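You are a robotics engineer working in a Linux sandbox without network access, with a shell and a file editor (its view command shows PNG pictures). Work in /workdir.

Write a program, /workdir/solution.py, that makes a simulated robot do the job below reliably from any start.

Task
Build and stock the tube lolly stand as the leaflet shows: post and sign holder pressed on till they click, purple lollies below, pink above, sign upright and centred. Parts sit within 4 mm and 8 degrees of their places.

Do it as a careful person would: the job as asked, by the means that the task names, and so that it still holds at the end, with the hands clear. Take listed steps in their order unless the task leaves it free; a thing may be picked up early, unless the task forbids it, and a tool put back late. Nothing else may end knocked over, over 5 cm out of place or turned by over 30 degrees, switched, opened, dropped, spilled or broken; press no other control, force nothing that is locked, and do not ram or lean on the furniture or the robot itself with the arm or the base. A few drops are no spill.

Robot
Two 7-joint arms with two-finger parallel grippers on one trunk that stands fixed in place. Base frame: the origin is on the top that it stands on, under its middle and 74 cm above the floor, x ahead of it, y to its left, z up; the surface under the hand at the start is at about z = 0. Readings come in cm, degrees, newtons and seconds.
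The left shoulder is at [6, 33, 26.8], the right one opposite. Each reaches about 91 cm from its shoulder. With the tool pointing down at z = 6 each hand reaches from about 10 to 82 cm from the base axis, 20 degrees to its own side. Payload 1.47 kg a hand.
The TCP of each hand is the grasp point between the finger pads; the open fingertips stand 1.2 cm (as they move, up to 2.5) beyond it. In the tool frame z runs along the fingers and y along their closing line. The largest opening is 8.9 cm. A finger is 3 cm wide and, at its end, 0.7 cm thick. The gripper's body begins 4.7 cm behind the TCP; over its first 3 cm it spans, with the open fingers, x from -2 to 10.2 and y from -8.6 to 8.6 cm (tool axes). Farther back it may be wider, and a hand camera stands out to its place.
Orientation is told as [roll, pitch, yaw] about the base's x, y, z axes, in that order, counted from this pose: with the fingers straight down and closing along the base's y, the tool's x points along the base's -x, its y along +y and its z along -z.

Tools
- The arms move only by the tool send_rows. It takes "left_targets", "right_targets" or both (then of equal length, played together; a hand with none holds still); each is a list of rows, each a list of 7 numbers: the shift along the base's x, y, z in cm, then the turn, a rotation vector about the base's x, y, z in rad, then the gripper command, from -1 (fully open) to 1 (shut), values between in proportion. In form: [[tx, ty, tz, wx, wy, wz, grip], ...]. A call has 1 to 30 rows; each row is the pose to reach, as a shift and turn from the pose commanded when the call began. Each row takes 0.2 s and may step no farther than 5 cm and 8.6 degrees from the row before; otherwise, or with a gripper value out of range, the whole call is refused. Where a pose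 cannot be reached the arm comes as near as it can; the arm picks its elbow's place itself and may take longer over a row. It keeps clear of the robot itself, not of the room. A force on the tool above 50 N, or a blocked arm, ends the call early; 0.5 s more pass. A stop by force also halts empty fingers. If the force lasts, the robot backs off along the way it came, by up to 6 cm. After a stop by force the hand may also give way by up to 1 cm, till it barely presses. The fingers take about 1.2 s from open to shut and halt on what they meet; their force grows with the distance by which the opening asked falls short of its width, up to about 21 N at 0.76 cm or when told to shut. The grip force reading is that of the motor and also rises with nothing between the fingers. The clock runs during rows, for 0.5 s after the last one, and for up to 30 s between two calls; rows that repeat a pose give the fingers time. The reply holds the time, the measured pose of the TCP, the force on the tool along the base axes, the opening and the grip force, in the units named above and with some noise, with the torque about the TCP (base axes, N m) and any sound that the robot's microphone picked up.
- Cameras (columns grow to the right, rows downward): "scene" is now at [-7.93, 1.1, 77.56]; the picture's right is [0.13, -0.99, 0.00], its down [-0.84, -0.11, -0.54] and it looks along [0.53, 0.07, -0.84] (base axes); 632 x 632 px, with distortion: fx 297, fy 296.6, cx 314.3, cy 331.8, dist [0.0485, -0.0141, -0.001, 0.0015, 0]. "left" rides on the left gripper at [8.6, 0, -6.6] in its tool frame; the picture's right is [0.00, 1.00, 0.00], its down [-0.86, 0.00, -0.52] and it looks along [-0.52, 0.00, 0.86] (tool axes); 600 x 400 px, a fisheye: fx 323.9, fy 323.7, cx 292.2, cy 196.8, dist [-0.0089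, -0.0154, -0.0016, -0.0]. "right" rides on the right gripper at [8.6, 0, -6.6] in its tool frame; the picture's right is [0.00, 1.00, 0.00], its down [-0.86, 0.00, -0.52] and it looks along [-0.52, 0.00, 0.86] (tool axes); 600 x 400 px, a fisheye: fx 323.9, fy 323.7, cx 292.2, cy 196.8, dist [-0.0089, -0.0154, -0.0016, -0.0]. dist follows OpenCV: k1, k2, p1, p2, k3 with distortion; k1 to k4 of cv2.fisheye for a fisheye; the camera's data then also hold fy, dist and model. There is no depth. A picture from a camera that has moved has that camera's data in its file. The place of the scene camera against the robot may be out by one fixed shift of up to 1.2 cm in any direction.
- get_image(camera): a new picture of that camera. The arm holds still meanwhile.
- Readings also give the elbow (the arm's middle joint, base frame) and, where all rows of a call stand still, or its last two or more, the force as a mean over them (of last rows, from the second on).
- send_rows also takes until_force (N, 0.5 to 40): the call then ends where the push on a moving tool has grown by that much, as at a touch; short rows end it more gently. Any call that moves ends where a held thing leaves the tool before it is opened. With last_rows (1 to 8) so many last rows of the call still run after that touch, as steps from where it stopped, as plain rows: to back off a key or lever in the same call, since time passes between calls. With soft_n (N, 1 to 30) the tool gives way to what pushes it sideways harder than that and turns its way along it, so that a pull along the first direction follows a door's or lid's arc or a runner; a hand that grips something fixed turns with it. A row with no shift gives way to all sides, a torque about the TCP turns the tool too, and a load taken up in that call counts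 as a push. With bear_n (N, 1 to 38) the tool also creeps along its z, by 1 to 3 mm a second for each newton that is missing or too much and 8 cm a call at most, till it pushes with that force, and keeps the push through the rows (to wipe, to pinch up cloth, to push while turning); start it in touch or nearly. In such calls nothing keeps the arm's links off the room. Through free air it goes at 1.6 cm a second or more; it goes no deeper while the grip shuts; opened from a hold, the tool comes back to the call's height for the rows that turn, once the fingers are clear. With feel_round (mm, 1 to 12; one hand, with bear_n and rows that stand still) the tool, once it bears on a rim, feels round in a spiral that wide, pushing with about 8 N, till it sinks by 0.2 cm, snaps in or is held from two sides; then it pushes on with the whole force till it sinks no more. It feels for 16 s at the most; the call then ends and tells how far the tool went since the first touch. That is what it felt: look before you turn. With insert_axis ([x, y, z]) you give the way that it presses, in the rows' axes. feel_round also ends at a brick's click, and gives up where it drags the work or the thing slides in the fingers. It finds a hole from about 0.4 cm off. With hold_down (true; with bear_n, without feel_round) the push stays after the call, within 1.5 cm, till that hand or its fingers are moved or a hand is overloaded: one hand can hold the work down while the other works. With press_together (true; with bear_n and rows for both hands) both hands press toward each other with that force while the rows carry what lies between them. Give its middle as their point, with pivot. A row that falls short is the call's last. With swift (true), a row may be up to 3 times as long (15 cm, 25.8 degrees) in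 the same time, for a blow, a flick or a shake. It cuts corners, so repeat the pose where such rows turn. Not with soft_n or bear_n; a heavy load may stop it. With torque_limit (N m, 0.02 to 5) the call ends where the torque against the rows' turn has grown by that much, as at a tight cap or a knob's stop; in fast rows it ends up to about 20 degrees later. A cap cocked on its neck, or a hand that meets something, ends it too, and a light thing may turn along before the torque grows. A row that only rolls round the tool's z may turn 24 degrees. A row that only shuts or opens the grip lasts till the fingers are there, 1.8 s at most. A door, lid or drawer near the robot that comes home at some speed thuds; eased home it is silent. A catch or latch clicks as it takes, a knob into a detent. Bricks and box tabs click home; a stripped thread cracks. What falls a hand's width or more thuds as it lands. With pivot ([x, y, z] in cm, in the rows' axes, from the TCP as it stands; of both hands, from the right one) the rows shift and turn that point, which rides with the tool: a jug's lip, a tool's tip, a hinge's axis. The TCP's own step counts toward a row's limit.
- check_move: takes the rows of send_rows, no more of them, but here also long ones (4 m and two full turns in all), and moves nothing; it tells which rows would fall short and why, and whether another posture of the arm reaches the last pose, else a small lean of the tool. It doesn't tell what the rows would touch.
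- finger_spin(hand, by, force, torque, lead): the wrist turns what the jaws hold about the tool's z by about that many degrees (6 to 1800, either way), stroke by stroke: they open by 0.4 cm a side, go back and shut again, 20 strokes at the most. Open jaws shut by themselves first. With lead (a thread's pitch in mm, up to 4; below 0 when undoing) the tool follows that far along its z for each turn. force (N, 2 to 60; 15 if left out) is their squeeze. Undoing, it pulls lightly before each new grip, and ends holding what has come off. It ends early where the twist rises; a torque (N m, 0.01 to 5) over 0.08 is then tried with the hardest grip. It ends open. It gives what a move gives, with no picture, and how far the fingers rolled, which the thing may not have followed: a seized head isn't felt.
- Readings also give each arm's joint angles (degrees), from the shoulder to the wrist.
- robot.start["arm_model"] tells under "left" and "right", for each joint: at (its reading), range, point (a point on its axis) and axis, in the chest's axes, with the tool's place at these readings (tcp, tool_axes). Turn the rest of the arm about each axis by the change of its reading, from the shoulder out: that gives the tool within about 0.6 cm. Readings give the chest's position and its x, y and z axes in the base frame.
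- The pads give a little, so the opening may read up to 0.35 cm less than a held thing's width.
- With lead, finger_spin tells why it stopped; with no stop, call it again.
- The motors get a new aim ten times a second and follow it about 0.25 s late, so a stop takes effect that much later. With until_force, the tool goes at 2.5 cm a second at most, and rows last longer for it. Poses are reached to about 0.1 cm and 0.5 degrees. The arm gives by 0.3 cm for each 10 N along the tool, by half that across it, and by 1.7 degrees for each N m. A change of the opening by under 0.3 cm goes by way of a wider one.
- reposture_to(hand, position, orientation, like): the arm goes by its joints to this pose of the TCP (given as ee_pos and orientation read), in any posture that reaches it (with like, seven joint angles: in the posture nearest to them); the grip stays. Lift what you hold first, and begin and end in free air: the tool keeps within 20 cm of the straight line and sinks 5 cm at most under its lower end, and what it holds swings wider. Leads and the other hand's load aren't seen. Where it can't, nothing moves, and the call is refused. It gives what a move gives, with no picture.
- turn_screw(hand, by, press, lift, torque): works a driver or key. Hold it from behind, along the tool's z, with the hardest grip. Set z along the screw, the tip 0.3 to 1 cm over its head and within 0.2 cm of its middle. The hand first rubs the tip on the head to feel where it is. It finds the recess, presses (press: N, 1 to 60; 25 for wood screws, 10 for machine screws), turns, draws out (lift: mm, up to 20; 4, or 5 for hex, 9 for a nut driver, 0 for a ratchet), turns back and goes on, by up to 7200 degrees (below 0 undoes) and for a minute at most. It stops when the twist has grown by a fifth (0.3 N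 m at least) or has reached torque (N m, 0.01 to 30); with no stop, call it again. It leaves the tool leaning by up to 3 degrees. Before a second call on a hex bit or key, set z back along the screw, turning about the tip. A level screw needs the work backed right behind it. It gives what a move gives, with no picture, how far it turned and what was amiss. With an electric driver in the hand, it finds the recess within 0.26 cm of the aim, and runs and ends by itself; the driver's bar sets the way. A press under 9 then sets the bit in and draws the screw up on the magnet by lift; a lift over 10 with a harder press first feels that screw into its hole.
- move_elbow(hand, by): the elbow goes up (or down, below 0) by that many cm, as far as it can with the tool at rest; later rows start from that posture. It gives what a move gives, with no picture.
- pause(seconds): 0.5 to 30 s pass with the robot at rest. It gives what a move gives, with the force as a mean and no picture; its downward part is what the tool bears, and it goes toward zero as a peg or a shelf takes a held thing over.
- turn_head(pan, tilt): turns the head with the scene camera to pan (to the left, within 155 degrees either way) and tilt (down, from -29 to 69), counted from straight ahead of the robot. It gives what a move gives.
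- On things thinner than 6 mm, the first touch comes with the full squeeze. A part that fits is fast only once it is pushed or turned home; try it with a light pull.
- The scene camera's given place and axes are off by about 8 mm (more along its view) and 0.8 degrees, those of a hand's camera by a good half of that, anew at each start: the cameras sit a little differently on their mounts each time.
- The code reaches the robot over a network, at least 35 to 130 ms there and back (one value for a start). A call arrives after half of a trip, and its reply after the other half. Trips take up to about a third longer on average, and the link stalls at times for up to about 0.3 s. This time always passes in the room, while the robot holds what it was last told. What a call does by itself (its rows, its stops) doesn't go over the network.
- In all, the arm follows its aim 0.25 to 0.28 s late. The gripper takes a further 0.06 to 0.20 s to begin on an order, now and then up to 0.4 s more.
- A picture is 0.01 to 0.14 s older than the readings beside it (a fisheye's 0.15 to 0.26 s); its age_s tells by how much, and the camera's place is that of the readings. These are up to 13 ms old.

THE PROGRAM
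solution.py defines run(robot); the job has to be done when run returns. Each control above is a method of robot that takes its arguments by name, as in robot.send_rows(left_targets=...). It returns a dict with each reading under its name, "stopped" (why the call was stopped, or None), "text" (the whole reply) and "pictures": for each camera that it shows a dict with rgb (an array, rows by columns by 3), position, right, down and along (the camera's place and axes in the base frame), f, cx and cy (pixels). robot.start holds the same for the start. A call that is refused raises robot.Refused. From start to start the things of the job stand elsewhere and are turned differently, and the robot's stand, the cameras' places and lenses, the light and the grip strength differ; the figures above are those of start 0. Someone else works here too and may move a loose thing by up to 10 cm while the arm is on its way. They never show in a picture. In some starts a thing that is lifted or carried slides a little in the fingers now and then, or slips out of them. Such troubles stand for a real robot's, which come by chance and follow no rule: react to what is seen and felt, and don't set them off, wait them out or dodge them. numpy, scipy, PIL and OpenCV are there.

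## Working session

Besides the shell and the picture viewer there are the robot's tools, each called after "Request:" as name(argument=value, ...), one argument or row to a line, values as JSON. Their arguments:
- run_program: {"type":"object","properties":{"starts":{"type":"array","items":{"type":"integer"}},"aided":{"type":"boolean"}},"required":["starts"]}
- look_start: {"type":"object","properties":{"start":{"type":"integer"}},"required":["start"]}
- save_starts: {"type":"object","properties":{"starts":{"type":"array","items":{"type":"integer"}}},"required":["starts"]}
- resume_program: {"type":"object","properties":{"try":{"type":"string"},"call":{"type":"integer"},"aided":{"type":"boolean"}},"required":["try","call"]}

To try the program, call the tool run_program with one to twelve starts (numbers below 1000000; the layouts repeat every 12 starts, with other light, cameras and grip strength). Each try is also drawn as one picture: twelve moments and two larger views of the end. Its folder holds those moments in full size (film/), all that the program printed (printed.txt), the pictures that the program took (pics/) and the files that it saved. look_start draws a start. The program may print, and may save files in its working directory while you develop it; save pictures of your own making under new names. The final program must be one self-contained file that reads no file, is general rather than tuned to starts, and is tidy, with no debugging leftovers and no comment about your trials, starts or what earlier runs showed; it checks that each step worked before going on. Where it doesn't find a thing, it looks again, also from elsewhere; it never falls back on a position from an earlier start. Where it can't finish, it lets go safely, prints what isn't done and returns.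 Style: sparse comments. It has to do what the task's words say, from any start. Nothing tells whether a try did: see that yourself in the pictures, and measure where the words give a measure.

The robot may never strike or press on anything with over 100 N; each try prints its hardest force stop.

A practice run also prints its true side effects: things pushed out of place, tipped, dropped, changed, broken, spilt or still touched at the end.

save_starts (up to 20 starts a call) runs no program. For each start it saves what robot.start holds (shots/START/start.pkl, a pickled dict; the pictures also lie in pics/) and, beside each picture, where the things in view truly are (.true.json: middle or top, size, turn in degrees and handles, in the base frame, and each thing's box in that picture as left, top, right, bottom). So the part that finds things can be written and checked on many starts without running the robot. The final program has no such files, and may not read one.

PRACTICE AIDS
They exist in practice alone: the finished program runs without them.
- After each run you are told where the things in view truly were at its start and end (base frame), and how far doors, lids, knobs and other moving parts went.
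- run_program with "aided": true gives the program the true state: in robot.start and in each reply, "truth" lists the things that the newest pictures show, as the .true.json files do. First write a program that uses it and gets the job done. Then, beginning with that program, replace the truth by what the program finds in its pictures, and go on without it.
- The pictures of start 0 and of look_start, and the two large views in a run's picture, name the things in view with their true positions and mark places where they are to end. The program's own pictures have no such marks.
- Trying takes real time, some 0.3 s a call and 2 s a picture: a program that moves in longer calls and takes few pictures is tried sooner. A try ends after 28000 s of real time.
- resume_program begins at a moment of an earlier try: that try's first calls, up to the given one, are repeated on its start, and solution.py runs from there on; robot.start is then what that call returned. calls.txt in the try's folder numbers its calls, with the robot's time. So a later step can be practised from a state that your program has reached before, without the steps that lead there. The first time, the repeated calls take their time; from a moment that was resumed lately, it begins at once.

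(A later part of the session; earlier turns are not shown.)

```bash
cd /workdir && cat src/g_job*
```

```text
# ---------------------------------------------------------------- the job

# The leaflet's steps: the part, what it goes on, its places there, and how deep it enters.
STEPS = [("purple", "foot", [(*cup, 1.8) for cup in FOOT_CUPS], 1.4),
         ("post", "foot", [(0, 0, 2.0)], 1.8),
         ("tier", "foot", [(0, 0, 12.6)], 4.05),
         ("holder", "foot", [(0, 0, 15.06)], 1.6),
         ("pink", "tier", [(*cup, 0.4) for cup in TIER_CUPS], 1.4),
         ("sign", "foot", [(0, 0, 21.35)], 1.5)]
SNAP_ON = ("post", "holder")
HOME_DEPTH = {"post": 1.8, "sign": 1.4}

# Views that cover the table: the spot looked at, and the camera's yaw, pitch and distance.
OUTLOOKS = {
    "left": [((24, 38, 0), 180, 5, 46), ((14, 46, 0), -140, 8, 44), ((40, 42, 0), -90, 12, 46), ((46, 16, 5), 20, 0, 46),
             ((38, 8, 0), -90, 5, 48), ((14, 15, 0), -130, 5, 46), ((22, 8, 0), 180, 5, 46)],
    "right": [((22, -32, 0), 180, 5, 46), ((40, -38, 0), -90, 0, 46), ((46, -12, 5), -20, 0, 46), ((36, -8, 0), 90, 5, 48),
              ((14, -16, 0), 165, -8, 50), ((22, -4, 0), 180, 5, 46)]}


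class Seat:
    """A place for a part on another part, its base, or else on the table."""

    def __init__(self, table, kind, base, place, entry):
        self.table, self.kind, self.base, self.place, self.entry = table, kind, base, place, entry

    @property
    def pose(self):
        return self.table.one(self.base).pose @ self.place if self.base else self.place

    def holds(self, pose):
        return np.linalg.norm(apply(self.pose, 4 * UP) - apply(pose, 4 * UP)) < 0.33 and lean_of(pose) < 6


class Job:
    PATIENCE = 10  # failed tries at one part

    def __init__(self, robot):
        self.link, self.table, self.homes = Link(robot), Table(), {}
        self.calibrated, self.centred, self.misses = False, False, 0
        self.arms = [Arm(self.link, hand, self.table) for hand in HANDS]
        self.arms[0].other, self.arms[1].other = self.arms[::-1]
        self.seats = [Seat(self.table, kind, base, frame(place), entry) for kind, base, places, entry in STEPS for place in places]

    def empty_seats(self):
        return [s for s in self.seats if all(p.seat is not s for p in self.table.parts)]

    def work(self):
        """Look, build, and look again, after a setback as at the end."""
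        for _ in range(24):
            try:
                self.take_stock(self.survey())
                if self.centred and not self.empty_seats():
                    return
                while self.misses < self.PATIENCE and (seats := self.empty_seats()):
                    self.centred = False
                    filled = self.fill([s for s in seats if s.kind == seats[0].kind])
                    self.misses = 0 if filled else self.misses + 1
                if not self.empty_seats():
                    self.centre_sign()
            except (Setback, ValueError, cv2.error) as why:  # a fit without usable edges is a setback too
                print(f"Setback: {why}.")
                self.misses += 1
            if self.misses >= self.PATIENCE:
                return

    # ------------------------------------------------------------ looking

    def survey(self):
        """Pictures of the whole table and of the next seat by each empty hand, from other sides when something was missed before."""
        swing, views = (0, 0, 30, -30, 55, -55)[self.misses % 6], []
        for arm in sorted(self.arms, key=lambda a: a.tool[2, 3]):
            arm.park()
        for arm in [a for a in self.arms if not a.held] or self.arms:
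            for spot, yaw, pitch, distance in OUTLOOKS[arm.hand]:
                if any(arm.try_travel(viewpoint(spot, y, pitch, distance), 1.0) for y in (yaw + swing, yaw)):
                    views.append(arm.look())
                    views[-1].learn_table()
            if self.calibrated and (seats := self.empty_seats()) and self.table.all(seats[0].base):
                inward = -90 if arm.hand == "left" else 90
                wishes = [(abs(off) / 30 + abs(pitch + 25) / 20 + far / 10, inward + swing + off, pitch, 28 + far)
                          for off in range(-90, 91, 15) for pitch in (0, -15, -25) for far in (0, 6)]
                if take_viewpoint(arm, apply(seats[0].pose, middle_of(seats[0].kind)), wishes, self.table.all(seats[0].kind)):
                    views.append(arm.look())
            arm.park()
        if not self.calibrated:
            self.table.bounds[:2] = [table_edge(views, side) or bound for side, bound in zip((-1, 1), self.table.bounds)]
        return views

    def searches(self, views):
        """One on the table, and one on the tier once that is up."""
        tiers = [tier.pose[:3, 3] for tier in self.table.all("tier") if tier.seat]
        return [Search(views, (-10, self.table.bounds[0]), (70, self.table.bounds[1])),
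                *(Search(views, at[:2] - 11, at[:2] + 11, at[2] + 0.4) for at in tiers)]

    def take_stock(self, views):
        """Confirm each part in its seat or where it was, and search for the rest."""
        table = self.table
        if not self.calibrated:
            self.calibrate_roughly(views)
        searches = self.searches(views)
        for kind, count in STOCK.items():
            old = [p for p in table.all(kind) if all(p is not arm.held for arm in self.arms)]
            table.parts = [p for p in table.parts if p not in old]
            for part in self.confirmed(searches[0], kind, old):
                if len(table.all(kind)) < count and all(differ(kind, part.pose, p.pose, 1.5, 180) for p in table.all(kind)):
                    table.parts.append(part)
            places = searches if kind in GRIPS else searches[:1]
            while len(table.all(kind)) < count and (fits := [fit for s in places if (fit := s.find(kind, table.solids()))]):
                table.parts.append(Part(kind, max(fits, key=lambda f: f.merit).pose))
            if kind == "foot" and old and table.all(kind):
                table.move(old[0], table.one(kind).pose)
            if kind in ("sign", "block"):
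                self.note_homes()
        if not self.calibrated:
            self.calibrate_closely(views)

    def note_homes(self):
        """A loose post or sign that stands in its block or rest can be put back there. Elsewhere the post stands lower or higher."""
        table = self.table
        for part in [p for p in table.parts if p.kind in HOME_DEPTH and not p.seat and lean_of(p.pose) < 1 and p.pose[2, 3] < 1]:
            if part.kind == "sign":
                table.parts = [p for p in table.parts if p.kind != "rest"] + [Part("rest", shifted(part.pose, -0.6 * UP))]
            elif table.all("block"):
                part.pose = shifted(part.pose, (floor_under(np.r_[part.pose[:2, 3], 1.7], table.solids([part])) - part.pose[2, 3]) * UP)
            if 0.5 < part.pose[2, 3] < 1:
                self.homes[part.kind] = Seat(table, part.kind, None, part.pose, HOME_DEPTH[part.kind])

    def confirmed(self, search, kind, old):
        """The parts of a kind that the views show in seats, or where they last were."""
        others, waiting = self.table.solids(), {s.kind for s in self.empty_seats() if s.kind != kind}
        for index, seat in enumerate(self.seats):
            was = next((p for p in old if p.seat is seat), None)
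            due = all(earlier.kind not in waiting for earlier in self.seats[:index])
            if seat.kind == kind and self.table.all(seat.base) and (was or due):
                pose, tilt = was.pose if was else seat.pose, 4 * (kind in LOLLIES)
                views = search.views_of(kind, pose)
                fit = views and fit_part(views, kind, pose, (0.1, 0.1, 0.3, tilt, tilt, 2), (6, 4, 2), others, pose)
                if was and (kind in (*SNAP_ON, "tier") or not fit or fit.count < 25):
                    yield was
                elif was and fit.support > 0.15 and (kind == "sign" or seat.holds(news(fit, views, was, others))):
                    yield was
                elif fit and fit.support > 0.3:
                    yield Part(kind, fit.pose, seat if kind not in SNAP_ON and seat.holds(fit.pose) else None)
        for part in old:
            if not part.seat and not part.lost:
                views = search.views_of(kind, part.pose)
                fit = views and refit(views, kind, part.pose, others)
                if fit and fit.support > 0.3:
                    yield Part(kind, news(fit, views, part, others))
                elif not fit or fit.count < 25:
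                    yield part

    def calibrate_roughly(self, views):
        """The round plates of the foot and the tier tell how the cameras sit on their mounts."""
        search, plates = self.searches(views)[0], []
        for kind in ("foot", "tier"):
            share = search.share("teal", [s for plate in plates for s in plate.solids()])
            plates += [Part(kind + " plate", pose) for _, pose in search.guesses(kind, share, rests(kind, False), 1)]
        if len(plates) < 2:
            raise Setback("the foot and the tier were not both seen")
        calibrate(views, plates, (14, 8, 4))
        self.table.parts = [p for p in self.table.parts if p.kind != "unseen"]

    def calibrate_closely(self, views):
        foot, views = self.table.one("foot"), list(views)
        for arm in self.arms:
            for yaw in (0, 90, 180, 270):
                wishes = [(abs(swing) / 30 + abs(pitch - 5) / 20 + far / 5, yaw + swing, pitch, 22 + far)
                          for swing in (-30, -15, 0, 15, 30) for pitch in (-10, 5, 20) for far in (0, 5)]
                if take_viewpoint(arm, foot.pose[:3, 3] + 2 * UP, wishes, [foot]):
                    views.append(arm.look())
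            arm.park()
        plates = [foot, *self.table.all("tier")]
        calibrate(views, plates, (6, 3, 2), self.table.solids(plates))
        self.calibrated = True

    def sight_stand(self, views):
        """Refit the foot and the tier on it. A stand that is not where it was is a setback."""
        astray = []
        for base in self.table.all("foot") + [tier for tier in self.table.all("tier") if tier.seat]:
            others = self.table.solids([base])
            fit = fit_part(views, base.kind, base.pose, (0.25, 0.25, 0, 0, 0, 2), (8, 4, 2), others)
            if fit.support > 0.25:
                self.table.move(base, news(fit, views, base, others))
            astray.append(fit.support <= 0.25 and fit.count > 25)
        if all(astray):
            raise Setback("the stand is not where it was")

    def sight_hold(self, arm, views):
        """Refit how a part sits in the fingers, where it may have slid or swung. False if it does not show there."""
        part, others = arm.held, self.table.solids([arm.held])
        pads, kind, doubt = arm.tool @ frame((0, 0, fingertip(arm.width) - 1.2)), part.kind, (0.2, 0.03, 0.3, 0.3, 4, 0.3)
        if kind in LOLLIES and lean_of(part.pose) < 30:
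            pads, kind, doubt = frame(pads[:3, 3], part.pose[:3, :3]), "held " + kind, (0.08, 0.03, 0.3, 0.3, 1.2, 0.3)

        def fit_from(slide, swing, aside=0):
            pose = pads @ frame((aside, 0, 0), turn("y", swing)) @ inverse(pads) @ part.pose @ frame((0, 0, -slide))
            fit = fit_part(views, kind, pose, doubt, (8, 4, 2), others, pads)
            fit.merit = fit.support - 0.07 * bool(slide or swing or aside)
            return fit

        fits = [fit_from(*start) for start in ((0, 0), (0.5, 0), (1.1, 0), (0, -7), (0, 7))]
        if max(f.merit for f in fits) < 0.32:
            fits += [fit_from(*start) for start in itertools.product((-0.7, 0, 0.8, 1.7), (-15, 0, 15), (-1.6, -0.8, 0, 0.8, 1.6))]
        fit = max(fits, key=lambda f: f.merit)
        if fit.merit > 0.2:
            part.pose, arm.hold = fit.pose, inverse(arm.tool) @ fit.pose
        return fit.merit > 0.2 or fits[0].count < 25

    def call_witness(self, arm, seat):
        """The other hand comes to watch from the side, if it can, and best with the base as the background."""
        spot = seat.pose[:3, 3] + (seat.entry + 0.7) * UP
        facing = np.degrees(np.arctan2(arm.tool[1, 1], arm.tool[0, 1]))
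        inward = unit(seat.pose[:2, :2] @ -seat.place[:2, 3]) * (seat.kind in LOLLIES)
        wishes = [(abs(wrap(yaw - facing, 180)) / 30 + abs(pitch + 15) / 30 + far / 10 - inward @ turn("z", yaw)[:2, 0],
                   yaw, pitch, 22 + far) for yaw in range(0, 360, 15) for pitch in (0, -15, -25) for far in (0, 6, 12)]
        return take_viewpoint(arm.other, spot, wishes, [arm.held])

    # ------------------------------------------------------------ handling

    def fill(self, seats):
        """Bring one part to one of these seats. False if it only came a step nearer."""
        kind = seats[0].kind
        arm = min((a for a in self.arms if a.held), key=lambda a: a.held.kind != kind, default=None)
        if not arm:
            loose = [p for p in self.table.all(kind) if not p.seat]
            if kind in SNAP_ON and any(self.press_on(part, seats[0]) for part in loose):
                return True
            grasp = self.plan(loose, seats) or self.lift_obstacle(loose) and self.plan(loose, seats)
            if not grasp:
                raise Setback(f"no way was found to grasp the {kind} part" if loose else f"no {kind} part was found")
            if not self.pick(grasp):
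                return False
            arm = grasp.arm
        if arm.held.kind == kind and self.place(arm, seats):
            return True
        if not self.place(arm, self.spare_seats(arm.held)):
            raise Setback(f"the {arm.held.kind} part could not be put down")
        return False

    def plan(self, parts, seats):
        """The best grasp that gets one of the parts into a seat, or else to where it can be taken anew."""
        arms, best = [a for a in self.arms if not a.held], None
        for direct in (True, False):
            for part in parts:
                if goals := [s.pose for s in (seats if direct else self.spare_seats(part))]:
                    best = plan_grasp(arms, part, goals, self.nearby(part.kind), best.total if best else np.inf) or best
            if best:
                break
        return best

    def lift_obstacle(self, parts):
        """One hand lifts a loose neighbour that leaves the other no room to grasp."""
        loose = [p for p in self.table.parts if p.kind in GRIPS and not p.seat and not p.lost]
        pairs = [(gap(part.pose, obstacle.pose)[0], part, obstacle) for part in parts for obstacle in loose if obstacle is not part]
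        for _, part, obstacle in sorted(pairs, key=lambda p: p[0])[:4]:
            obstacle.lost = True
            freed = [plan_grasp([arm.other], part, [part.pose]) for arm in self.arms]
            obstacle.lost = False
            lifts = [(lift.total + grasp.total, lift) for arm, grasp in zip(self.arms, freed)
                     if grasp and (lift := plan_grasp([arm], obstacle, [obstacle.pose]))]
            if lifts:
                lift = min(lifts, key=lambda option: option[0])[1]
                lifted = self.pick(lift)
                lift.arm.park()
                return lifted
        return False

    def nearby(self, kind):
        """What comes between the fingers as a part goes on."""
        return self.table.all("post") if kind == "tier" else []

    def spare_seats(self, part):
        """Where a part can be put down to be taken anew: where it came from, or standing or lying in the clear."""
        kind, others = part.kind, self.table.solids([a.held for a in self.arms])
        seats, outline = [self.homes[kind]] if kind in self.homes else [], outline_points(kind)
        attitudes = [] if kind in HOME_DEPTH else [turn("z", yaw) for yaw in ((0,) if kind in LOLLIES else (0, 90))]
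        if kind in LYING_GRIPS and lean_of(part.pose) > 30:
            level = turn("y", 90) @ axes_along(part.pose[:3, 2], -UP).T @ part.pose[:3, :3]
            attitudes += [turn("z", yaw) @ level for yaw in range(0, 360, 60)]
        spots = np.mgrid[20:48:2, -40:44:2, 1:2].reshape(3, -1).T.astype(float)
        merit = np.minimum(distance_to(others, spots), 10) - np.linalg.norm(spots - (32, 0, 1), axis=1) / 15
        for _ in range(3):
            spot = spots[merit.argmax()]
            merit[np.linalg.norm(spots - spot, axis=1) < 10] = -np.inf
            for rotation in attitudes:
                points = outline @ rotation.T
                pose = frame((*(spot - points.mean(0))[:2], -points[:, 2].min()), rotation)
                if distance_to(others, apply(pose, outline)).min() > 2:
                    seats.append(Seat(self.table, kind, None, pose, 0.0))
        goals = [s.pose for s in self.empty_seats() if s.kind == kind and self.table.all(s.base)]
        return [s for s in seats if goals and plan_grasp(self.arms, Part(kind, s.pose), goals, self.nearby(kind), 7)] or seats

    def pick(self, grasp):
        """False if the grasp has to be planned anew, as there is no way to it or a closer look tells against it."""
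        arm, part = grasp.arm, grasp.part
        aim = grasp.source @ grasp.pose
        arm.other.make_way(aim)
        arm.shunned.append(aim)  # till it has worked
        arm.open_to(grasp.opening)
        views = []
        for side in (-1, 1) if part.kind in ("sign", *SNAP_ON) or lean_of(part.pose) > 1 else ():
            if any(arm.try_travel(aim @ frame((0, side * y, -z)), 1.0, room=1.0) for y, z in ((6, 9), (6, 14), (3, 9))):
                views.append(arm.look())
        if not arm.travel(backed(aim, 7)):
            return False
        views.append(arm.look())
        others = self.table.solids([part])
        if part.kind == "post":
            fit = best_spin(views, part.kind, grasp.source, others)
        else:
            near, far = (refit(views, part.kind, grasp.source, others, 0.5, reaches) for reaches in ((5, 3, 2), (16, 8, 4, 2)))
            fit = far if far.support > 1.1 * near.support else near
        if fit.support < 0.25 or fit.each[-1] < 0.2 and part.kind != "sign":
            part.lost = True
            raise Setback(f"the {part.kind} part is not where it was")
        part.pose, aim = fit.pose, fit.pose @ grasp.pose
        if np.isinf(pose_costs(arm, [aim], grasp.width, grasp.opening, [part])[0]) and differ(part.kind, fit.pose, grasp.source, 0.3, 4):
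            arm.shunned.pop()
            return False
        short = arm.shortfall(aim)
        if short > (0.8 if part.kind in LOLLIES and lean_of(part.pose) < 30 else 0.3):
            return False
        aim = backed(aim, 1.2 * short)
        try:
            self.seize(grasp, aim)
        except Setback:
            arm.open_to(grasp.opening)
            arm.glide(backed(aim, 7))
            raise
        arm.shunned.pop()
        return True

    @staticmethod
    def seize(grasp, aim):
        arm, part = grasp.arm, grasp.part
        arm.reach(backed(aim, 4), within=0.2)
        if not arm.glide(aim, 0.5, until_force=4):
            arm.reach(aim, 0.5, 0.2, until_force=4)
        elif gap(arm.tool, aim)[0] < 0.5:
            arm.glide(backed(arm.tool, 0.15))
        else:
            raise Setback(f"the fingers met something on their way to the {part.kind} part")
        arm.shut()
        if abs(arm.width - grasp.width) > 0.4 or arm.width < 0.05:
            raise Setback(f"the fingers shut to {arm.width:.1f} cm on the {part.kind} part")
        planned, seen = inverse(grasp.pose), inverse(arm.tool) @ part.pose
        arm.take(part, shifted(planned, (seen - planned)[:3, 3] * (1, 0, 1)))
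        if arm.glide(shifted(arm.tool, 3.5 * UP), 0.5, until_force=10):
            raise Setback(f"the {part.kind} part did not come free")

    def place(self, arm, seats):
        """Put the held part into the seat that suits the hold best. False if none suits or it does not go in."""
        part, snaps = arm.held, self.link.snaps

        def aim(height):
            return shifted(seat.pose @ likeness @ inverse(arm.hold), height * UP)

        near = self.nearby(part.kind)
        for _ in range(4):
            choices = [(*best_turn(arm, part.kind, [s.pose], inverse(arm.hold), arm.width, arm.width + 0.8, near), s) for s in seats]
            cost, pose, seat = min(choices, key=lambda c: c[0], default=(np.inf, None, None))
            if np.isinf(cost):
                return False
            likeness = inverse(seat.pose) @ pose
            headroom = arm.tool_gap(aim(seat.entry + 2.0), arm.hand_balls(), near)[0] > 0.2
            arm.shunned.append(aim(0))  # till the way there has proved free
            if arm.travel(aim(seat.entry + (2.0 if headroom else 0.7))):
                arm.shunned.pop()
                break
        else:
            return False
        watchers = [arm] + [arm.other] * (not arm.other.held and self.call_witness(arm, seat))
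        for _ in range(5):
            self.line_up(arm, seat, watchers, aim)
            if self.push_home(arm, seat, watchers):
                break
            arm.glide(shifted(arm.tool, (seat.pose[2, 3] + seat.entry + 1.0 - part.pose[2, 3]) * UP), 0.5)
        else:
            return False
        arm.open_to(arm.width + (0.6 if part.kind == "tier" else 0.9))
        part.pose, part.seat = seat.pose @ likeness, seat if seat in self.seats else None
        arm.reach(backed(arm.tool, 6), 1.5, 0.5)
        if part.seat and part.kind in SNAP_ON:
            if self.link.snaps == snaps:
                part.seat = None
                if not self.press_on(part, seat):
                    raise Setback(f"the {part.kind} did not click")
        elif part.seat:
            views, others = [a.look() for a in watchers], self.table.solids([part])
            fit = fit_part(views, part.kind, part.pose, (0.2, 0.2, 0, 3 * (part.kind == "sign"), 0, 3), (6, 3, 2), others)
            if fit.support < 0.2 and fit.count > 25:
                part.seat = None
                raise Setback(f"the {part.kind} part does not show in its place")
            if part.kind != "sign":
                part.pose = news(fit, views, part, others)
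        return True

    def centre_sign(self):
        """The sign is loose in its slot: measure it from all sides, and pinch it upright and to the middle if it is off."""
        sign, holder = self.table.one("sign"), self.table.one("holder")
        sign.pose = sign.seat.pose
        middle, facing = apply(sign.pose, 4.5 * UP), yaw_of(sign.pose) + 90
        for _ in range(3):
            views = []
            for arm in sorted(self.arms, key=lambda a: gap(a.tool, sign.pose)[0]):
                for side in (-40, 40):
                    wishes = [(abs(swing) / 15 + abs(pitch + 15) / 30 + far / 10, facing + back + side + swing, pitch, 24 + far)
                              for back in (0, 180) for swing in (-15, 0, 15) for pitch in (0, -15, -25) for far in (0, 6)]
                    if take_viewpoint(arm, middle, wishes, [sign]):
                        views.append(arm.look())
                arm.park()
            fit = views and fit_part(views, "sign", sign.pose, (0.3, 0.15, 0.1, 3, 1, 2), (8, 4, 2), self.table.solids([sign]))
            if not fit or fit.support < 0.25:
                raise Setback("the sign could not be measured")
            slot = fit_part(views, "holder", holder.pose, (0.15, 0.15, 0.1, 0, 0, 0), (4, 2), self.table.solids([holder])).pose
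            off = apply(inverse(shifted(sign.pose, (slot - holder.pose)[:3, 3])) @ fit.pose, 4.5 * UP)[:2]
            if np.linalg.norm(off * (1, 0.8)) < 0.16 or not (grasp := plan_grasp(self.arms, sign, [sign.pose])):
                break
            arm, grip = grasp.arm, grasp.source @ grasp.pose
            arm.open_to(grasp.opening)
            if not arm.travel(backed(grip, 7)):
                break
            arm.reach(shifted(grip, off[0] * sign.pose[:3, 0]), 0.5, 0.1, until_force=4)
            arm.shut()
            arm.reach(grip, 0.1, 0.1, until_force=4)
            arm.open_to(grasp.opening)
            arm.reach(backed(grip, 6), 1.5, 0.5)
        self.centred = True

    def line_up(self, arm, seat, watchers, aim):
        """Bring the held part just above its seat, till a look no longer changes the aim much."""
        for _ in range(3):
            place, hold = aim(0) @ arm.hold, arm.hold
            views = [a.look() for a in watchers]
            if seat.base:
                self.sight_stand(views)
            self.sight_hold(arm, views)
            goal = aim(seat.entry + 0.5)
            for _ in range(3):
                miss = (goal @ arm.hold - arm.held.pose)[:3, 3]
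                if np.linalg.norm(miss * (1, 1, 0.5)) > 0.13 or gap(arm.tool, goal)[1] > 1:
                    if stopped := arm.glide(goal, 0.6, **({"until_force": 4} if miss[2] < -0.5 else {})):
                        raise Setback(f"the {arm.held.kind} part met something: {stopped}")
            if gap(place, aim(0) @ arm.hold)[0] < 0.35 and gap(hold, arm.hold)[0] < 0.35:
                return

    def push_home(self, arm, seat, watchers):
        """Feel for the opening and, once the part has entered, press it home."""
        part, snaps = arm.held, self.link.snaps
        snap_on = part.kind in SNAP_ON and seat in self.seats

        def height():
            return part.pose[2, 3] - seat.pose[2, 3]

        def sink(rows):
            before = height()
            arm.bear(4, rows)
            if 0.15 < height() < before - 0.1:
                sink(8)

        if not seat.entry:
            arm.bear(2, 12)
            return height() < 0.8
        sink(5 + int(6 * seat.entry))
        if height() > (seat.entry - 0.5 if snap_on else 0.45):
            arm.bear(8 if snap_on else 4, 3, feel_round=5)
            sink(8)
        if not snap_on:
            return height() < 0.6
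        for force in (15, 22):
            if height() < seat.entry - 0.1 and (self.link.snaps == snaps or force == 15):
                arm.bear(force, 10)
        if self.link.snaps > snaps:
            return True
        seen = height() < 0.8 and self.sight_hold(arm, [a.look() for a in watchers])
        return seen and height() < 0.8 and np.linalg.norm((part.pose - seat.pose)[:2, 3]) < 0.4

    def press_on(self, part, seat):
        """Press with shut fingers on a part that stands loose in its seat. It is home if it clicks or is that low already."""
        off = (part.pose - seat.pose)[:3, 3]
        if np.linalg.norm(off[:2]) > 0.5 or abs(off[2]) > seat.entry or lean_of(part.pose) > 8:
            return False
        top = outline_points(part.kind)[:, 2].max() + fingertip(0)
        over, places = frame((top + 1.5) * UP, tool_axes(0)), [part.pose, part.pose @ upright(0, 0, 0, 90)]
        options = [(*best_turn(a, part.kind, places, over, 0, 2, [part]), a) for a in self.arms if not a.held]
        cost, pose, arm = min(options, key=lambda option: option[0])
        arm.open_to(2)
        if np.isinf(cost) or not arm.travel(shifted(pose @ over, 3 * UP)):
            return False
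        snaps = self.link.snaps
        arm.shut()
        arm.glide(shifted(pose @ over, -2.5 * UP), 0.5, until_force=4)
        if abs(arm.tool[2, 3] - top - seat.pose[2, 3] - seat.entry / 2) < seat.entry / 2 + 0.4:
            arm.bear(25, 12)
            if self.link.snaps > snaps or abs(arm.tool[2, 3] - top - seat.pose[2, 3]) < 0.3:
                part.pose, part.seat = seat.pose, seat
        arm.reach(shifted(pose @ over, 3 * UP), within=0.5)
        return bool(part.seat)

    def finish(self):
        """Leave nothing in the fingers and the hands clear, and tell what is not done."""
        for arm in self.arms:
            try:
                if arm.held and not self.place(arm, self.spare_seats(arm.held)):
                    arm.glide(shifted(arm.tool, -arm.tool[2, 3] * UP), 0.5, until_force=3)
                    arm.open_to(arm.width + 1.0)
                arm.park()
            except Setback as why:
                print(f"Could not clear the {arm.hand} hand, as {why}.")
        left = [seat.kind for seat in self.empty_seats()] + ["centring the sign"] * (not self.centred)
        print("Not done: " + ", ".join(left) if left else "The stand is built and stocked.")


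def run(robot):
    job = Job(robot)
    job.work()
    job.finish()
```

```bash
cd /workdir && cat src/e_arm.py src/f_plan.py
```

```text
# ---------------------------------------------------------------- moving

class Setback(Exception):
    """A step went wrong; the state of things has to be looked at again."""


class OutOfReach(Setback):
    """The robot kept the hand from a pose."""


class Table:
    """The things found so far, and the room round them."""

    def __init__(self):
        self.parts, self.columns, self.flanges = [Part("unseen", np.eye(4))], [], []
        self.bounds = np.array([-47.5, 55.0, 66.0])  # y to the right, y to the left, x ahead

    def all(self, kind):
        return [p for p in self.parts if p.kind == kind]

    def one(self, kind):
        if not self.all(kind):
            raise Setback(f"the {kind} was not found")
        return self.all(kind)[0]

    def move(self, part, pose):
        """What is seated on a part moves with it."""
        for other in self.parts:
            if other.seat and other.seat.base == part.kind:
                self.move(other, pose @ inverse(part.pose) @ other.pose)
        part.pose = pose

    def solids(self, but=()):
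        return [s for p in self.parts if p not in but and not p.lost for s in p.solids()]

    def walls(self):
        """Whatever lies beyond the table's edges counts as wall."""
        right, left, back = self.bounds
        return [box(300, 100, 0, 150, y=right - 50), box(300, 100, 0, 150, y=left + 50), box(100, 300, 0, 150, x=back + 50)]


def least_gap(solids, centres, radii, enough=8.0):
    """For each row of balls, its distance from the nearest solid."""
    least = np.full(len(centres), enough)
    for solid in solids:
        rough = np.abs(centres - solid.pose[:3, 3]) - np.abs(solid.pose[:3, :3]) @ solid.half
        rows, balls = np.nonzero(rough.max(-1) - radii < least[:, None])
        np.minimum.at(least, rows, solid.distance(centres[rows, balls]) - radii[balls])
    return least


class Link:
    """Calls the robot and keeps its latest readings."""

    def __init__(self, robot):
        self.robot, self.state, self.snaps = robot, robot.start, 0

    def call(self, name, **arguments):
        try:
            reply = getattr(self.robot, name)(**arguments)
        except self.robot.Refused as why:
            raise Setback(f"{name} was refused: {why}")
        if "clock" in reply:
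            self.state = reply
            self.snaps += any(sound in str(reply.get("heard")) for sound in ("snap", "click"))
        return reply


class Arm:
    WIDEST, CRUISE = 8.9, 10.0
    # Two postures with the upper arm nearly upright. In the second the shoulder's bulge is turned outward.
    ERECT, TUCKED = np.array([[0.0, -4, 0, 76, 0, 115, 0], [160, -4, -160, 80, 0, 115, 0]])

    def __init__(self, link, hand, table):
        self.link, self.hand, self.table = link, hand, table
        self.chain, self.camera = Chain(link.state, hand), Camera()
        self.other, self.grip, self.held, self.hold, self.shunned, self.tucked = None, -1.0, None, None, [], False
        self.rest = frame((41, self.chain.shoulder[1], 40), tool_axes(180))
        table.columns.append(cylinder(5, 0, 31, None, *self.chain.shoulder[:2]))
        table.flanges += [cylinder(radius, 0, top, None, *self.chain.shoulder[:2]) for radius, top in ((6.95, 10), (6.2, 16))]

    def reading(self, name):
        return np.array(self.link.state[f"{self.hand}_{name}"], float)

    @property
    def tool(self):
        return frame(self.reading("ee_pos"),
                     Rotation.from_euler("xyz", self.reading("orientation"), degrees=True).as_matrix() @ TOOL_DOWN)

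    @property
    def joints(self):
        return self.reading("joint angles")

    @property
    def width(self):
        return float(self.reading("width"))

    def load(self):
        """The held part as balls in the tool frame."""
        points = apply(self.hold, outline_points(self.held.kind)) if self.held else np.zeros((0, 3))
        return np.c_[points, np.full(len(points), 0.1)]

    def hand_balls(self):
        return np.vstack([gripper_balls(self.width), self.load()])

    def body(self, q=None):
        """The arm's links and gripper as ball centres and radii."""
        balls = self.hand_balls()
        links, tool = self.chain.balls((self.joints if q is None else q)[None], balls)
        return np.vstack([links[0], tool[0]]), np.r_[Chain.LINKS[:, 4], balls[:, 3]]

    def wall_gaps(self, q=None):
        centres, radii = self.body(q)
        return np.array([(wall.distance(centres) - radii).min() for wall in self.table.walls()])

    def aside(self):
        """The posture that leaves the other arm most room and keeps off the walls."""
        free = all(self.wall_gaps(q).min() > 1.5 for q in np.linspace(self.ERECT, self.TUCKED, 3))
        return self.TUCKED if free else self.chain.solve(self.rest)[0][0]

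    def tool_gap(self, poses, balls, but=(), floor=-0.3):
        """Room round the gripper at these poses. Fingertips may come nearer to things than the rest."""
        poses = np.asarray(poses).reshape(-1, 4, 4)
        centres = np.einsum("nij,bj->nbi", poses[:, :3, :3], balls[:, :3]) + poses[:, None, :3, 3]
        radii = balls[:, 3] + 0.25 * np.maximum(balls[:, 3] - 0.7, 0)
        room = self.table.solids((*but, self.held)) + self.table.walls() + self.table.flanges + TRUNK
        return np.minimum(least_gap(room, centres, radii), (centres[..., 2] - radii).min(1) - floor)

    def link_gap(self, q, balls, other_at=None):
        """Room round the links at these joint angles, and between this arm and itself or the other."""
        links, tool = self.chain.balls(q, balls)
        radii = Chain.LINKS[:, 4]
        least = least_gap(self.table.solids([self.held]) + TRUNK, links[:, 5:], radii[5:]) - 1
        least = np.minimum(least, least_gap(self.table.walls(), links[:, 4:], radii[4:]))
        least = np.minimum(least, (links[:, 5:, 2] - radii[5:]).min(1) - 1)
        big = (balls[:, 3] > 0.9) | (np.arange(len(balls)) % 4 == 0)
        outer, outer_radii = np.concatenate([links[:, 15:], tool[:, big]], 1), np.r_[radii[15:], balls[big, 3]]
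        least = np.minimum(least, least_gap(self.table.columns, outer, outer_radii) - 0.7)
        own = np.linalg.norm(outer[:, :, None] - links[:, None, :6], axis=-1) - outer_radii[:, None] - radii[:6]
        least = np.minimum(least, own.min((1, 2)) - 0.7)
        centres, sizes = self.other.body(other_at)
        keep = (sizes > 0.9) | (np.arange(len(sizes)) % 4 == 0)
        mine, my_radii = np.concatenate([links[:, 1:15], outer], 1), np.r_[radii[1:15], outer_radii]
        apart = cdist(mine.reshape(-1, 3), centres[keep]) - sizes[keep]
        return np.minimum(least, (apart.min(1).reshape(len(q), -1) - my_radii).min(1) - 1.5)

    def rows(self, rows, **options):
        reply = self.link.call("send_rows", **{f"{self.hand}_targets": [[*map(float, r), self.grip] for r in rows]}, **options)
        self.heed(reply)
        return reply

    def heed(self, reply):
        """Take note of a wall that is nearer than it looked, and of where the held part is."""
        if "something outside" in str(reply["stopped"]):
            self.table.bounds -= np.where(self.wall_gaps() < 3, 3, 0) * np.sign(self.table.bounds)
        if self.held:
            self.held.pose = self.tool @ self.hold
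            if "left the tool" in str(reply["stopped"]) or self.width < 0.5 * self.held_width:
                part, self.held.lost = self.held, True
                self.open_to(self.held_width + 1.0)
                raise Setback(f"the {part.kind} slipped out of the fingers")

    def glide(self, goal, step=2.5, **options):
        """Straight to a pose. Returns why the move was stopped, if it was."""
        while True:
            start = self.tool
            distance, angle = gap(start, goal)
            count = max(1, int(np.ceil(max(distance / step, angle / min(7.5, 3 * step)))))
            whole = np.r_[goal[:3, 3] - start[:3, 3], rotvec(goal[:3, :3] @ start[:3, :3].T)]
            stopped = self.rows([whole * (i + 1) / count for i in range(min(count, 30))], **options)["stopped"]
            if stopped or count <= 30 or gap(self.tool, goal)[0] > distance - 5 * step:
                return stopped

    def reach(self, goal, step=2.5, within=0.3, **options):
        """Straight to a pose through free air, and there to within so many cm."""
        for _ in range(4):
            distance, angle = gap(self.tool, goal)
            if distance < within and angle < 8 * within:
                return
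            stopped = self.glide(goal, step, **options)
            if stopped:
                raise Setback(f"the {self.hand} hand was stopped on its way: {stopped}")
        distance, angle = gap(self.tool, goal)
        if distance > within + 0.15 or angle > 8 * within + 1:
            raise OutOfReach(f"the {self.hand} hand fell short by {distance:.1f} cm and {angle:.0f} degrees")

    def bear(self, force, rows, **options):
        """Creep straight down till the tool bears with that force."""
        return self.rows([np.zeros(6)] * rows, bear_n=force, insert_axis=[0, 0, -1], **options)

    def open_to(self, width):
        self.held, self.grip = None, float(np.clip(1 - 2 * width / self.WIDEST, -1, 1))
        self.rows([np.zeros(6)] * 2)

    def shut(self):
        self.grip = 1.0
        self.rows([np.zeros(6)])
        self.rows([np.zeros(6)] * 2)

    def take(self, part, hold):
        self.held, self.hold, self.held_width = part, hold, self.width
        part.pose, part.seat = self.tool @ hold, None

    def hop(self, q):
        """By the joints, in stretches short enough to stay near the straight line."""
        start = self.joints
        for pieces in range(1, 7):
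            places = self.chain.forward(np.linspace(start, q, 6 * pieces + 1))[:, :3, 3]
            bows = np.vstack([places[i:i + 7] - np.linspace(places[i], places[i + 6], 7) for i in range(0, 6 * pieces, 6)])
            if np.linalg.norm(bows, axis=1).max() < 12 and bows[:, 2].min() > -3:
                break
        for stop in np.linspace(start, q, pieces + 1)[1:]:
            pose = self.chain.forward(stop)[0]
            angles = Rotation.from_matrix(pose[:3, :3] @ TOOL_DOWN).as_euler("xyz", degrees=True)
            try:
                reply = self.link.call("reposture_to", hand=self.hand, position=pose[:3, 3].tolist(),
                                       orientation=angles.tolist(), like=stop.tolist())
            except Setback:
                for q in np.linspace(self.joints, stop, 2 + int(np.abs(stop - self.joints).max() / 10))[1:]:
                    self.reach(self.chain.forward(q)[0], within=1.0)
                continue
            self.heed(reply)
            if reply["stopped"]:
                raise Setback(f"the {self.hand} arm was stopped on its way: {reply['stopped']}")
            if gap(self.tool, pose)[0] > 2:
                raise OutOfReach(f"the {self.hand} arm did not get to its posture")

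    def is_near(self, goal):
        """Whether a short straight way leads to the goal, above the small things and with room."""
        (distance, angle), balls = gap(self.tool, goal), self.hand_balls()
        if distance > 15 or angle > 25 or abs(self.joints[2]) > 45:
            return False
        poses = [between(self.tool, goal, t) for t in np.linspace(0, 1, 8)]
        q, fine = self.chain.solve(poses, self.joints)
        return (fine.all() and min(apply(p, balls[:, :3])[:, 2].min() for p in poses) > self.CRUISE
                and min(self.tool_gap(poses, balls).min(), self.link_gap(q, balls).min()) > 1.5)

    def route(self, goal):
        """A way up, across by the joints and down to the goal that has room; None if there is none."""
        balls, here = self.hand_balls(), self.tool

        def room(q):
            return np.minimum(self.tool_gap(self.chain.forward(q), balls), self.link_gap(q, balls))

        def climb(pose, seed):
            """Poses on the way up from a pose, straight or along the tool, with their joint angles."""
            found = []
            for way in (UP, -pose[:3, 2]) if pose[2, 2] > -0.97 else (UP,):
                poses = [shifted(pose, way * h) for h in range(0, 33, 2)]
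                q, fine = self.chain.solve(poses, seed)
                gaps = room(q)
                fine = np.logical_and.accumulate(fine & (gaps > min(gaps[0] - 0.1, 0.8)))
                fine[0] |= seed is not None
                fine &= seed is not None or gaps[0] > -1
                found += [(2 * i, poses[i], q[i], gaps[i]) for i in range(0, 17, 2) if fine[i]]
            return [f for f in found if apply(f[1], balls[:, :3])[:, 2].min() > self.CRUISE] or found

        def passage(*stops):
            legs = [np.linspace(a, b, 3 + int(np.abs(b - a)[:6].max() / 3 + abs(b - a)[6] / 12)) for a, b in zip(stops, stops[1:])]
            return room(np.vstack(legs)).min()

        pairs = sorted(itertools.product(climb(here, self.joints), climb(goal, None)),
                       key=lambda p: max(p[0][0], p[1][0]) + 0.3 * (p[0][0] + p[1][0]))
        best, least = None, min([1.0] + [max(p[k][3] for p in pairs) - 0.2 for k in (0, 1) if pairs])
        for detour in (False, True):
            for a, b in pairs[::5] if detour else pairs:
                for via in self.detours(a[2], b[2]) if detour else [()]:
                    if least < min(a[3], b[3], 2.5) and passage(a[2], *via, b[2]) > least:
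                        best, least = (a[1], [*via, b[2]]), passage(a[2], *via, b[2])
            if best:
                return best

    def detours(self, a, b):
        """Postures high over the table in which the arm can swing and the hand can roll."""
        for away in (36, 48):
            q = self.chain.solve(frame((*(self.chain.shoulder[:2] + (away, 0)), 42), tool_axes(180)))[0][0]
            for share in ((0.5,), (0.15, 0.85)):
                yield [np.r_[a[0] + t * (b[0] - a[0]), q[1:6], a[6] + t * (b[6] - a[6])] for t in share]
            yield [np.r_[q[:6], a[6]], np.r_[q[:6], b[6]]]

    def try_travel(self, goal, within=0.3, room=0.0):
        if self.tool_gap(goal, self.hand_balls())[0] < room:
            return False
        try:
            if self.tucked and not self.swing(self.ERECT):
                return False
            distance, angle = gap(self.tool, goal)
            if (distance > 0.5 or angle > 2) and not self.is_near(goal):
                route = self.route(goal)
                if route is None:
                    return False
                self.reach(route[0], within=1.0)
                for q in route[1]:
                    self.hop(q)
            self.reach(goal, within=within, **({"until_force": 8} if goal[2, 3] < self.tool[2, 3] - 1 else {}))
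        except OutOfReach:
            return False
        return True

    def travel(self, goal, within=0.3):
        """Go to a pose, if need be after the other arm has made way. False if there is no way."""
        if self.try_travel(goal, within):
            return True
        if self.other.tucked:
            return False
        if self.link_gap(self.joints[None], self.hand_balls())[0] < 1:
            self.try_travel(self.rest, 1.0)
        if not self.other.try_travel(self.other.rest, 1.0):
            return False
        return self.try_travel(goal, within) or self.other.tuck() and self.try_travel(goal, within)

    def swing(self, posture):
        """Turn the upper arm about itself, once the other hand is out of its way."""
        if self.link_gap(np.linspace(self.joints, posture, 9), self.hand_balls()).min() < 1:
            if self.other.tucked or not self.other.try_travel(self.other.rest, 1.0):
                return False
        self.hop(posture)
        self.tucked = abs(self.joints[2]) > 90
        return True

    def tuck(self):
        if self.aside() is self.TUCKED and self.try_travel(self.chain.forward(self.ERECT)[0], 1.0):
            self.swing(self.TUCKED)
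        return self.tucked

    def make_way(self, goal):
        """Rest, or tuck in if that gives the other arm room which it needs at its goal."""
        q, balls = self.other.chain.solve([goal, backed(goal, 7), shifted(goal, 7 * UP)])[0], self.other.hand_balls()
        at_rest, aside = (self.other.link_gap(q, balls, at).min() for at in (self.chain.solve(self.rest)[0][0], self.aside()))
        needed = at_rest < min(2.0, aside - 0.3)
        if not (needed and self.tucked):
            self.park()
            if needed:
                self.tuck()

    def shortfall(self, goal):
        """By how much the robot itself expects to fall short on the straight way to the goal."""
        row = [*map(float, np.r_[goal[:3, 3] - self.tool[:3, 3], rotvec(goal[:3, :3] @ self.tool[:3, :3].T)]), self.grip]
        short = re.search(r"short by ([\d.]+) cm", self.link.call("check_move", **{f"{self.hand}_targets": [row]})["text"])
        return float(short[1]) if short else 0.0

    def park(self):
        for _ in range(4):
            if self.travel(self.rest, 1.0):
                break
            self.glide(shifted(self.tool, 8 * UP), until_force=6)
        else:
            raise Setback(f"there is no free way for the {self.hand} arm")
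        if not self.held and self.grip > -1:
            self.open_to(self.WIDEST)

    def look(self):
        time.sleep(0.3)  # a picture is older than its readings, so let the arm settle
        picture = self.link.call("get_image", camera=self.hand)["pictures"][self.hand]
        centres, radii = self.other.body()
        limbs = [cylinder(r, z - r, z + r, None, x, y) for (x, y, z), r in zip(centres, radii) if r > 2]
        screens = finger_solids(self.tool, self.width) + finger_solids(self.other.tool, self.other.width)
        return View(picture, self.camera, screens + limbs + self.table.columns + TRUNK)


# ---------------------------------------------------------------- choosing grasps

# Height of the gripped spot, how far the fingertips go past it, the width there, and how the jaws stand to the part.
ACROSS, SIDEWAYS, ENDWISE = np.eye(3), turn("z", 90), turn("x", 90)
GRIPS = {
    "post": [(12.2, 1.3, 0.83, ACROSS), (7.6, 1.0, 2.06, ACROSS), (7.6, 1.0, 2.06, SIDEWAYS)],
    "tier": [(1.9, 0.8, 2.05, ACROSS)],
    "holder": [(6.9, 1.3, 1.4, ACROSS), (6.9, 1.3, 4.0, SIDEWAYS)],
    "sign": [(7.6, 1.4, 0.3, ACROSS)],
} | dict.fromkeys(LOLLIES, [(6.6, 1.3, 2.12, ACROSS)])
LYING_GRIPS = {
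    "post": [(height, 1.0, 2.06, turn("z", yaw)) for height in (7.6, 5.0) for yaw in range(0, 180, 30)],
    "holder": [(3.9, 0.6, 1.3, SIDEWAYS), (3.9, 0.6, 1.3, ACROSS), (0.9, 0.6, 2.05, SIDEWAYS), (0.9, 0.6, 1.6, ACROSS)],
} | dict.fromkeys(LOLLIES, [(4.0, 1.3, 2.12, ACROSS), (1.2, 1.3, 2.12, ACROSS), (4.0, 0.9, 8.0, ENDWISE)])


class Grasp:
    """A way for one arm to take a part: the tool's pose in the part's frame, and the openings."""

    def __init__(self, arm, kind, grip, pitch, depth, cost, aside=0.0):
        height, _, self.width, jaws = grip
        axes = jaws @ tool_axes(0, pitch)
        self.arm, self.kind, self.cost = arm, kind, cost
        self.pose = frame(height * UP + axes[:, 2] * (depth - fingertip(self.width)) + aside * jaws[:, 0], axes)
        self.opening = min(self.width + (0.6 if kind == "tier" else 0.9 if 0 < abs(aside) < 1 else 1.6), Arm.WIDEST)

    def is_flush(self):
        """Whether the pads shut on the gripped spot, and not on something wider beside it."""
        pads = np.mgrid[-1.6:1.6:17j, -1:1:2j, -4:0.1:22j].reshape(3, -1).T * (1, self.width / 2 + 0.1, 1) + fingertip(self.width) * UP
        return distance_to(SHAPES[self.kind], apply(self.pose, pads)).min() > 0


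def grasps_of(arm, part):
    """A lying part is gripped aslant so that it can be stood up, or else from above."""
    kind = part.kind
    lying = kind in LYING_GRIPS and lean_of(part.pose) > 30
    for rank, grip in enumerate(GRIPS[kind] + (LYING_GRIPS[kind] if lying else [])):
        if not lying:
            for pitch in (0, -15, 15, -30, 30, -45, 45, -60, 60):
                for less, aside in [(0, 0), (0.6, 0)] + [(0.3, 0.8), (0, 4.1)][:bool(pitch) * (1 + (kind == "sign"))]:
                    cost = abs(pitch) / 15 + 0.2 * (pitch > 0) + 3 * rank + 2 * less + 2.4 * bool(aside)
                    yield Grasp(arm, kind, grip, pitch, grip[1] - less, cost, aside * np.sign(pitch))
        elif grip[3] is ENDWISE:
            yield from (Grasp(arm, kind, grip, 0, grip[1], 12 + abs(aside), aside) for aside in (0, -1.0, 1.0))
        else:
            for pitch, bite in itertools.product((-45, 45, -30, 30, -60, 60, -90, 90, -120, 120), (1.3, 0.85, 0.55)):
                depth = (bite - 1.5 * abs(np.cos(np.radians(pitch)))) / abs(np.sin(np.radians(pitch)))
                yield Grasp(arm, kind, grip, pitch, depth, abs(abs(pitch) - 45) / 30 + min(rank, 2) + 3 * (1.3 - bite))


def likenesses(kind):
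    """Turns that leave a part as it is."""
    return [upright(0, 0, 0, yaw) for yaw in range(0, 360, 15 if kind in LOLLIES else 180)]


def pose_costs(arm, poses, width, opening, near, gone=()):
    """What speaks against each tool pose: little room on the way in and out, joints near their limits, or a failure there.

    The parts in `near` may come between the fingers; those in `gone` will have left their places."""
    balls, but = gripper_balls(opening), (*near, *gone)
    costs = np.full(len(poses), np.inf)
    gaps = np.array([8.0 * (p[2, 2] < -0.2 and (apply(p, balls[:, :3])[:, 2] - 1.25 * balls[:, 3]).min() > -0.05) for p in poses])
    own = [s for part in near for s in part.solids()]
    for by, jaws in ((0, balls), (0, gripper_balls(width)), (2, balls), (5, balls)):
        alive = np.nonzero(gaps > 0.25)[0]
        if len(alive):
            gaps[alive] = np.minimum(gaps[alive], arm.tool_gap([backed(poses[i], by) for i in alive], jaws, but, -8))
    alive = [i for i in np.nonzero(gaps > 0.25)[0]
             if least_gap(own, apply(poses[i], balls[:, :3])[None], balls[:, 3] + 0.3 * (balls[:, 3] > 0.9))[0] > 0.05]
    if len(alive):
        ways = [[poses[i], backed(poses[i], 7), shifted(poses[i], 7 * UP)] for i in alive]
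        q, fine = arm.chain.solve(ways)
        room = arm.link_gap(q, balls, arm.other.aside()).reshape(-1, 3).min(1)
        q, fine = q.reshape(-1, 3, 7), fine.reshape(-1, 3).all(1)
        fine &= (room > 0.1) & (np.ptp(q, axis=1).max(1) < 45)
        slack = np.minimum(q - arm.chain.limits[:, 0], arm.chain.limits[:, 1] - q).min((1, 2))
        roll, wrist = np.abs(q[..., 6]).max(1), np.abs(q[..., 5]).min(1)
        strain = ramp(-slack, -15, -5) + 2 * ramp(roll, 140, 170) + roll / 400 + 2 * ramp(-wrist, -30, -8)
        strain += 3 * ramp(np.abs(q[:, 0, 0]), 100, 140)
        strain += [6 * sum(np.less(gap(poses[i], failed), (8, 25)).all() for failed in arm.shunned) for i in alive]
        crowding = 4 * ramp(-gaps[alive], -1.5, -0.25) + ramp(-gaps[alive], -4, -1.5) + 2 * ramp(-room, -4, -0.5) + 4 * ramp(-room, -1, 0)
        stretch = np.linalg.norm([poses[i][:2, 3] - arm.chain.shoulder[:2] for i in alive], axis=1)
        across = -np.sign(arm.chain.shoulder[1]) * np.array([poses[i][1, 3] for i in alive])
        costs[alive] = np.where(fine, strain + crowding + 2 * ramp(stretch, 45, 75) + 3 * ramp(across, 3, 33), np.inf)
    return costs


def best_turn(arm, kind, places, in_part, width, opening, near, gone=()):
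    """The cheapest of the tool poses that hold a part at one of `places`: its cost, and the part's pose."""
    turned = [place @ same for place in places for same in likenesses(kind)]
    costs = pose_costs(arm, [t @ in_part for t in turned], width, opening, near, gone)
    return costs.min(), turned[costs.argmin()]


def plan_grasp(arms, part, goals, support=(), least=np.inf):
    """The grasp that suits both where a part is and where it has to go, if there is one that costs less than `least`."""
    best = None
    for grasp in sorted((g for arm in arms for g in grasps_of(arm, part) if g.is_flush()), key=lambda g: g.cost):
        if grasp.cost >= least:
            break
        cost, source = best_turn(grasp.arm, part.kind, [part.pose], grasp.pose, grasp.width, grasp.opening, [part])
        if grasp.cost + cost < least:
            cost += best_turn(grasp.arm, part.kind, goals, grasp.pose, grasp.width, grasp.width + 0.8, support, [part])[0]
            if grasp.cost + cost < least:
                best, least = grasp, grasp.cost + cost
                best.part, best.source, best.total = part, source, least
    return best


def take_viewpoint(arm, target, wishes, but=()):
    """Go to the best of the wishes (cost, yaw, pitch, distance) that is free and has a clear sight of the target, if any."""
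    wishes = np.array(wishes, float)
    poses = np.array([viewpoint(target, *w[1:]) for w in wishes])
    balls = arm.hand_balls()
    q, fine = arm.chain.solve(poses)
    room = np.minimum(arm.tool_gap(poses, balls), arm.link_gap(q, balls))
    eyes = poses[:, :3, :3] @ CAMERA_AT + poses[:, :3, 3]
    sight = target + unit(eyes - target)[:, None] * np.linspace(3.0, wishes[:, 3] - 6, 12).T[..., None]
    centres, radii = arm.other.body()
    clear = (cdist(sight.reshape(-1, 3), centres) - radii).min(1).reshape(len(q), -1).min(1)
    clear = np.minimum(clear, least_gap(arm.table.solids(but) + arm.table.columns + TRUNK, sight, np.zeros(12)))
    costs = wishes[:, 0] + 4 * ramp(-clear, -1.2, 0) + 2 * ramp(-room, -4, -2) + np.abs(q - arm.joints).max(1) / 250
    costs += 2 * ramp(-np.abs(q[:, 5]), -25, -8)
    return any(arm.try_travel(pose, 1.0) for pose in [poses[i] for i in np.argsort(costs) if fine[i] and room[i] > 2][:3])
```

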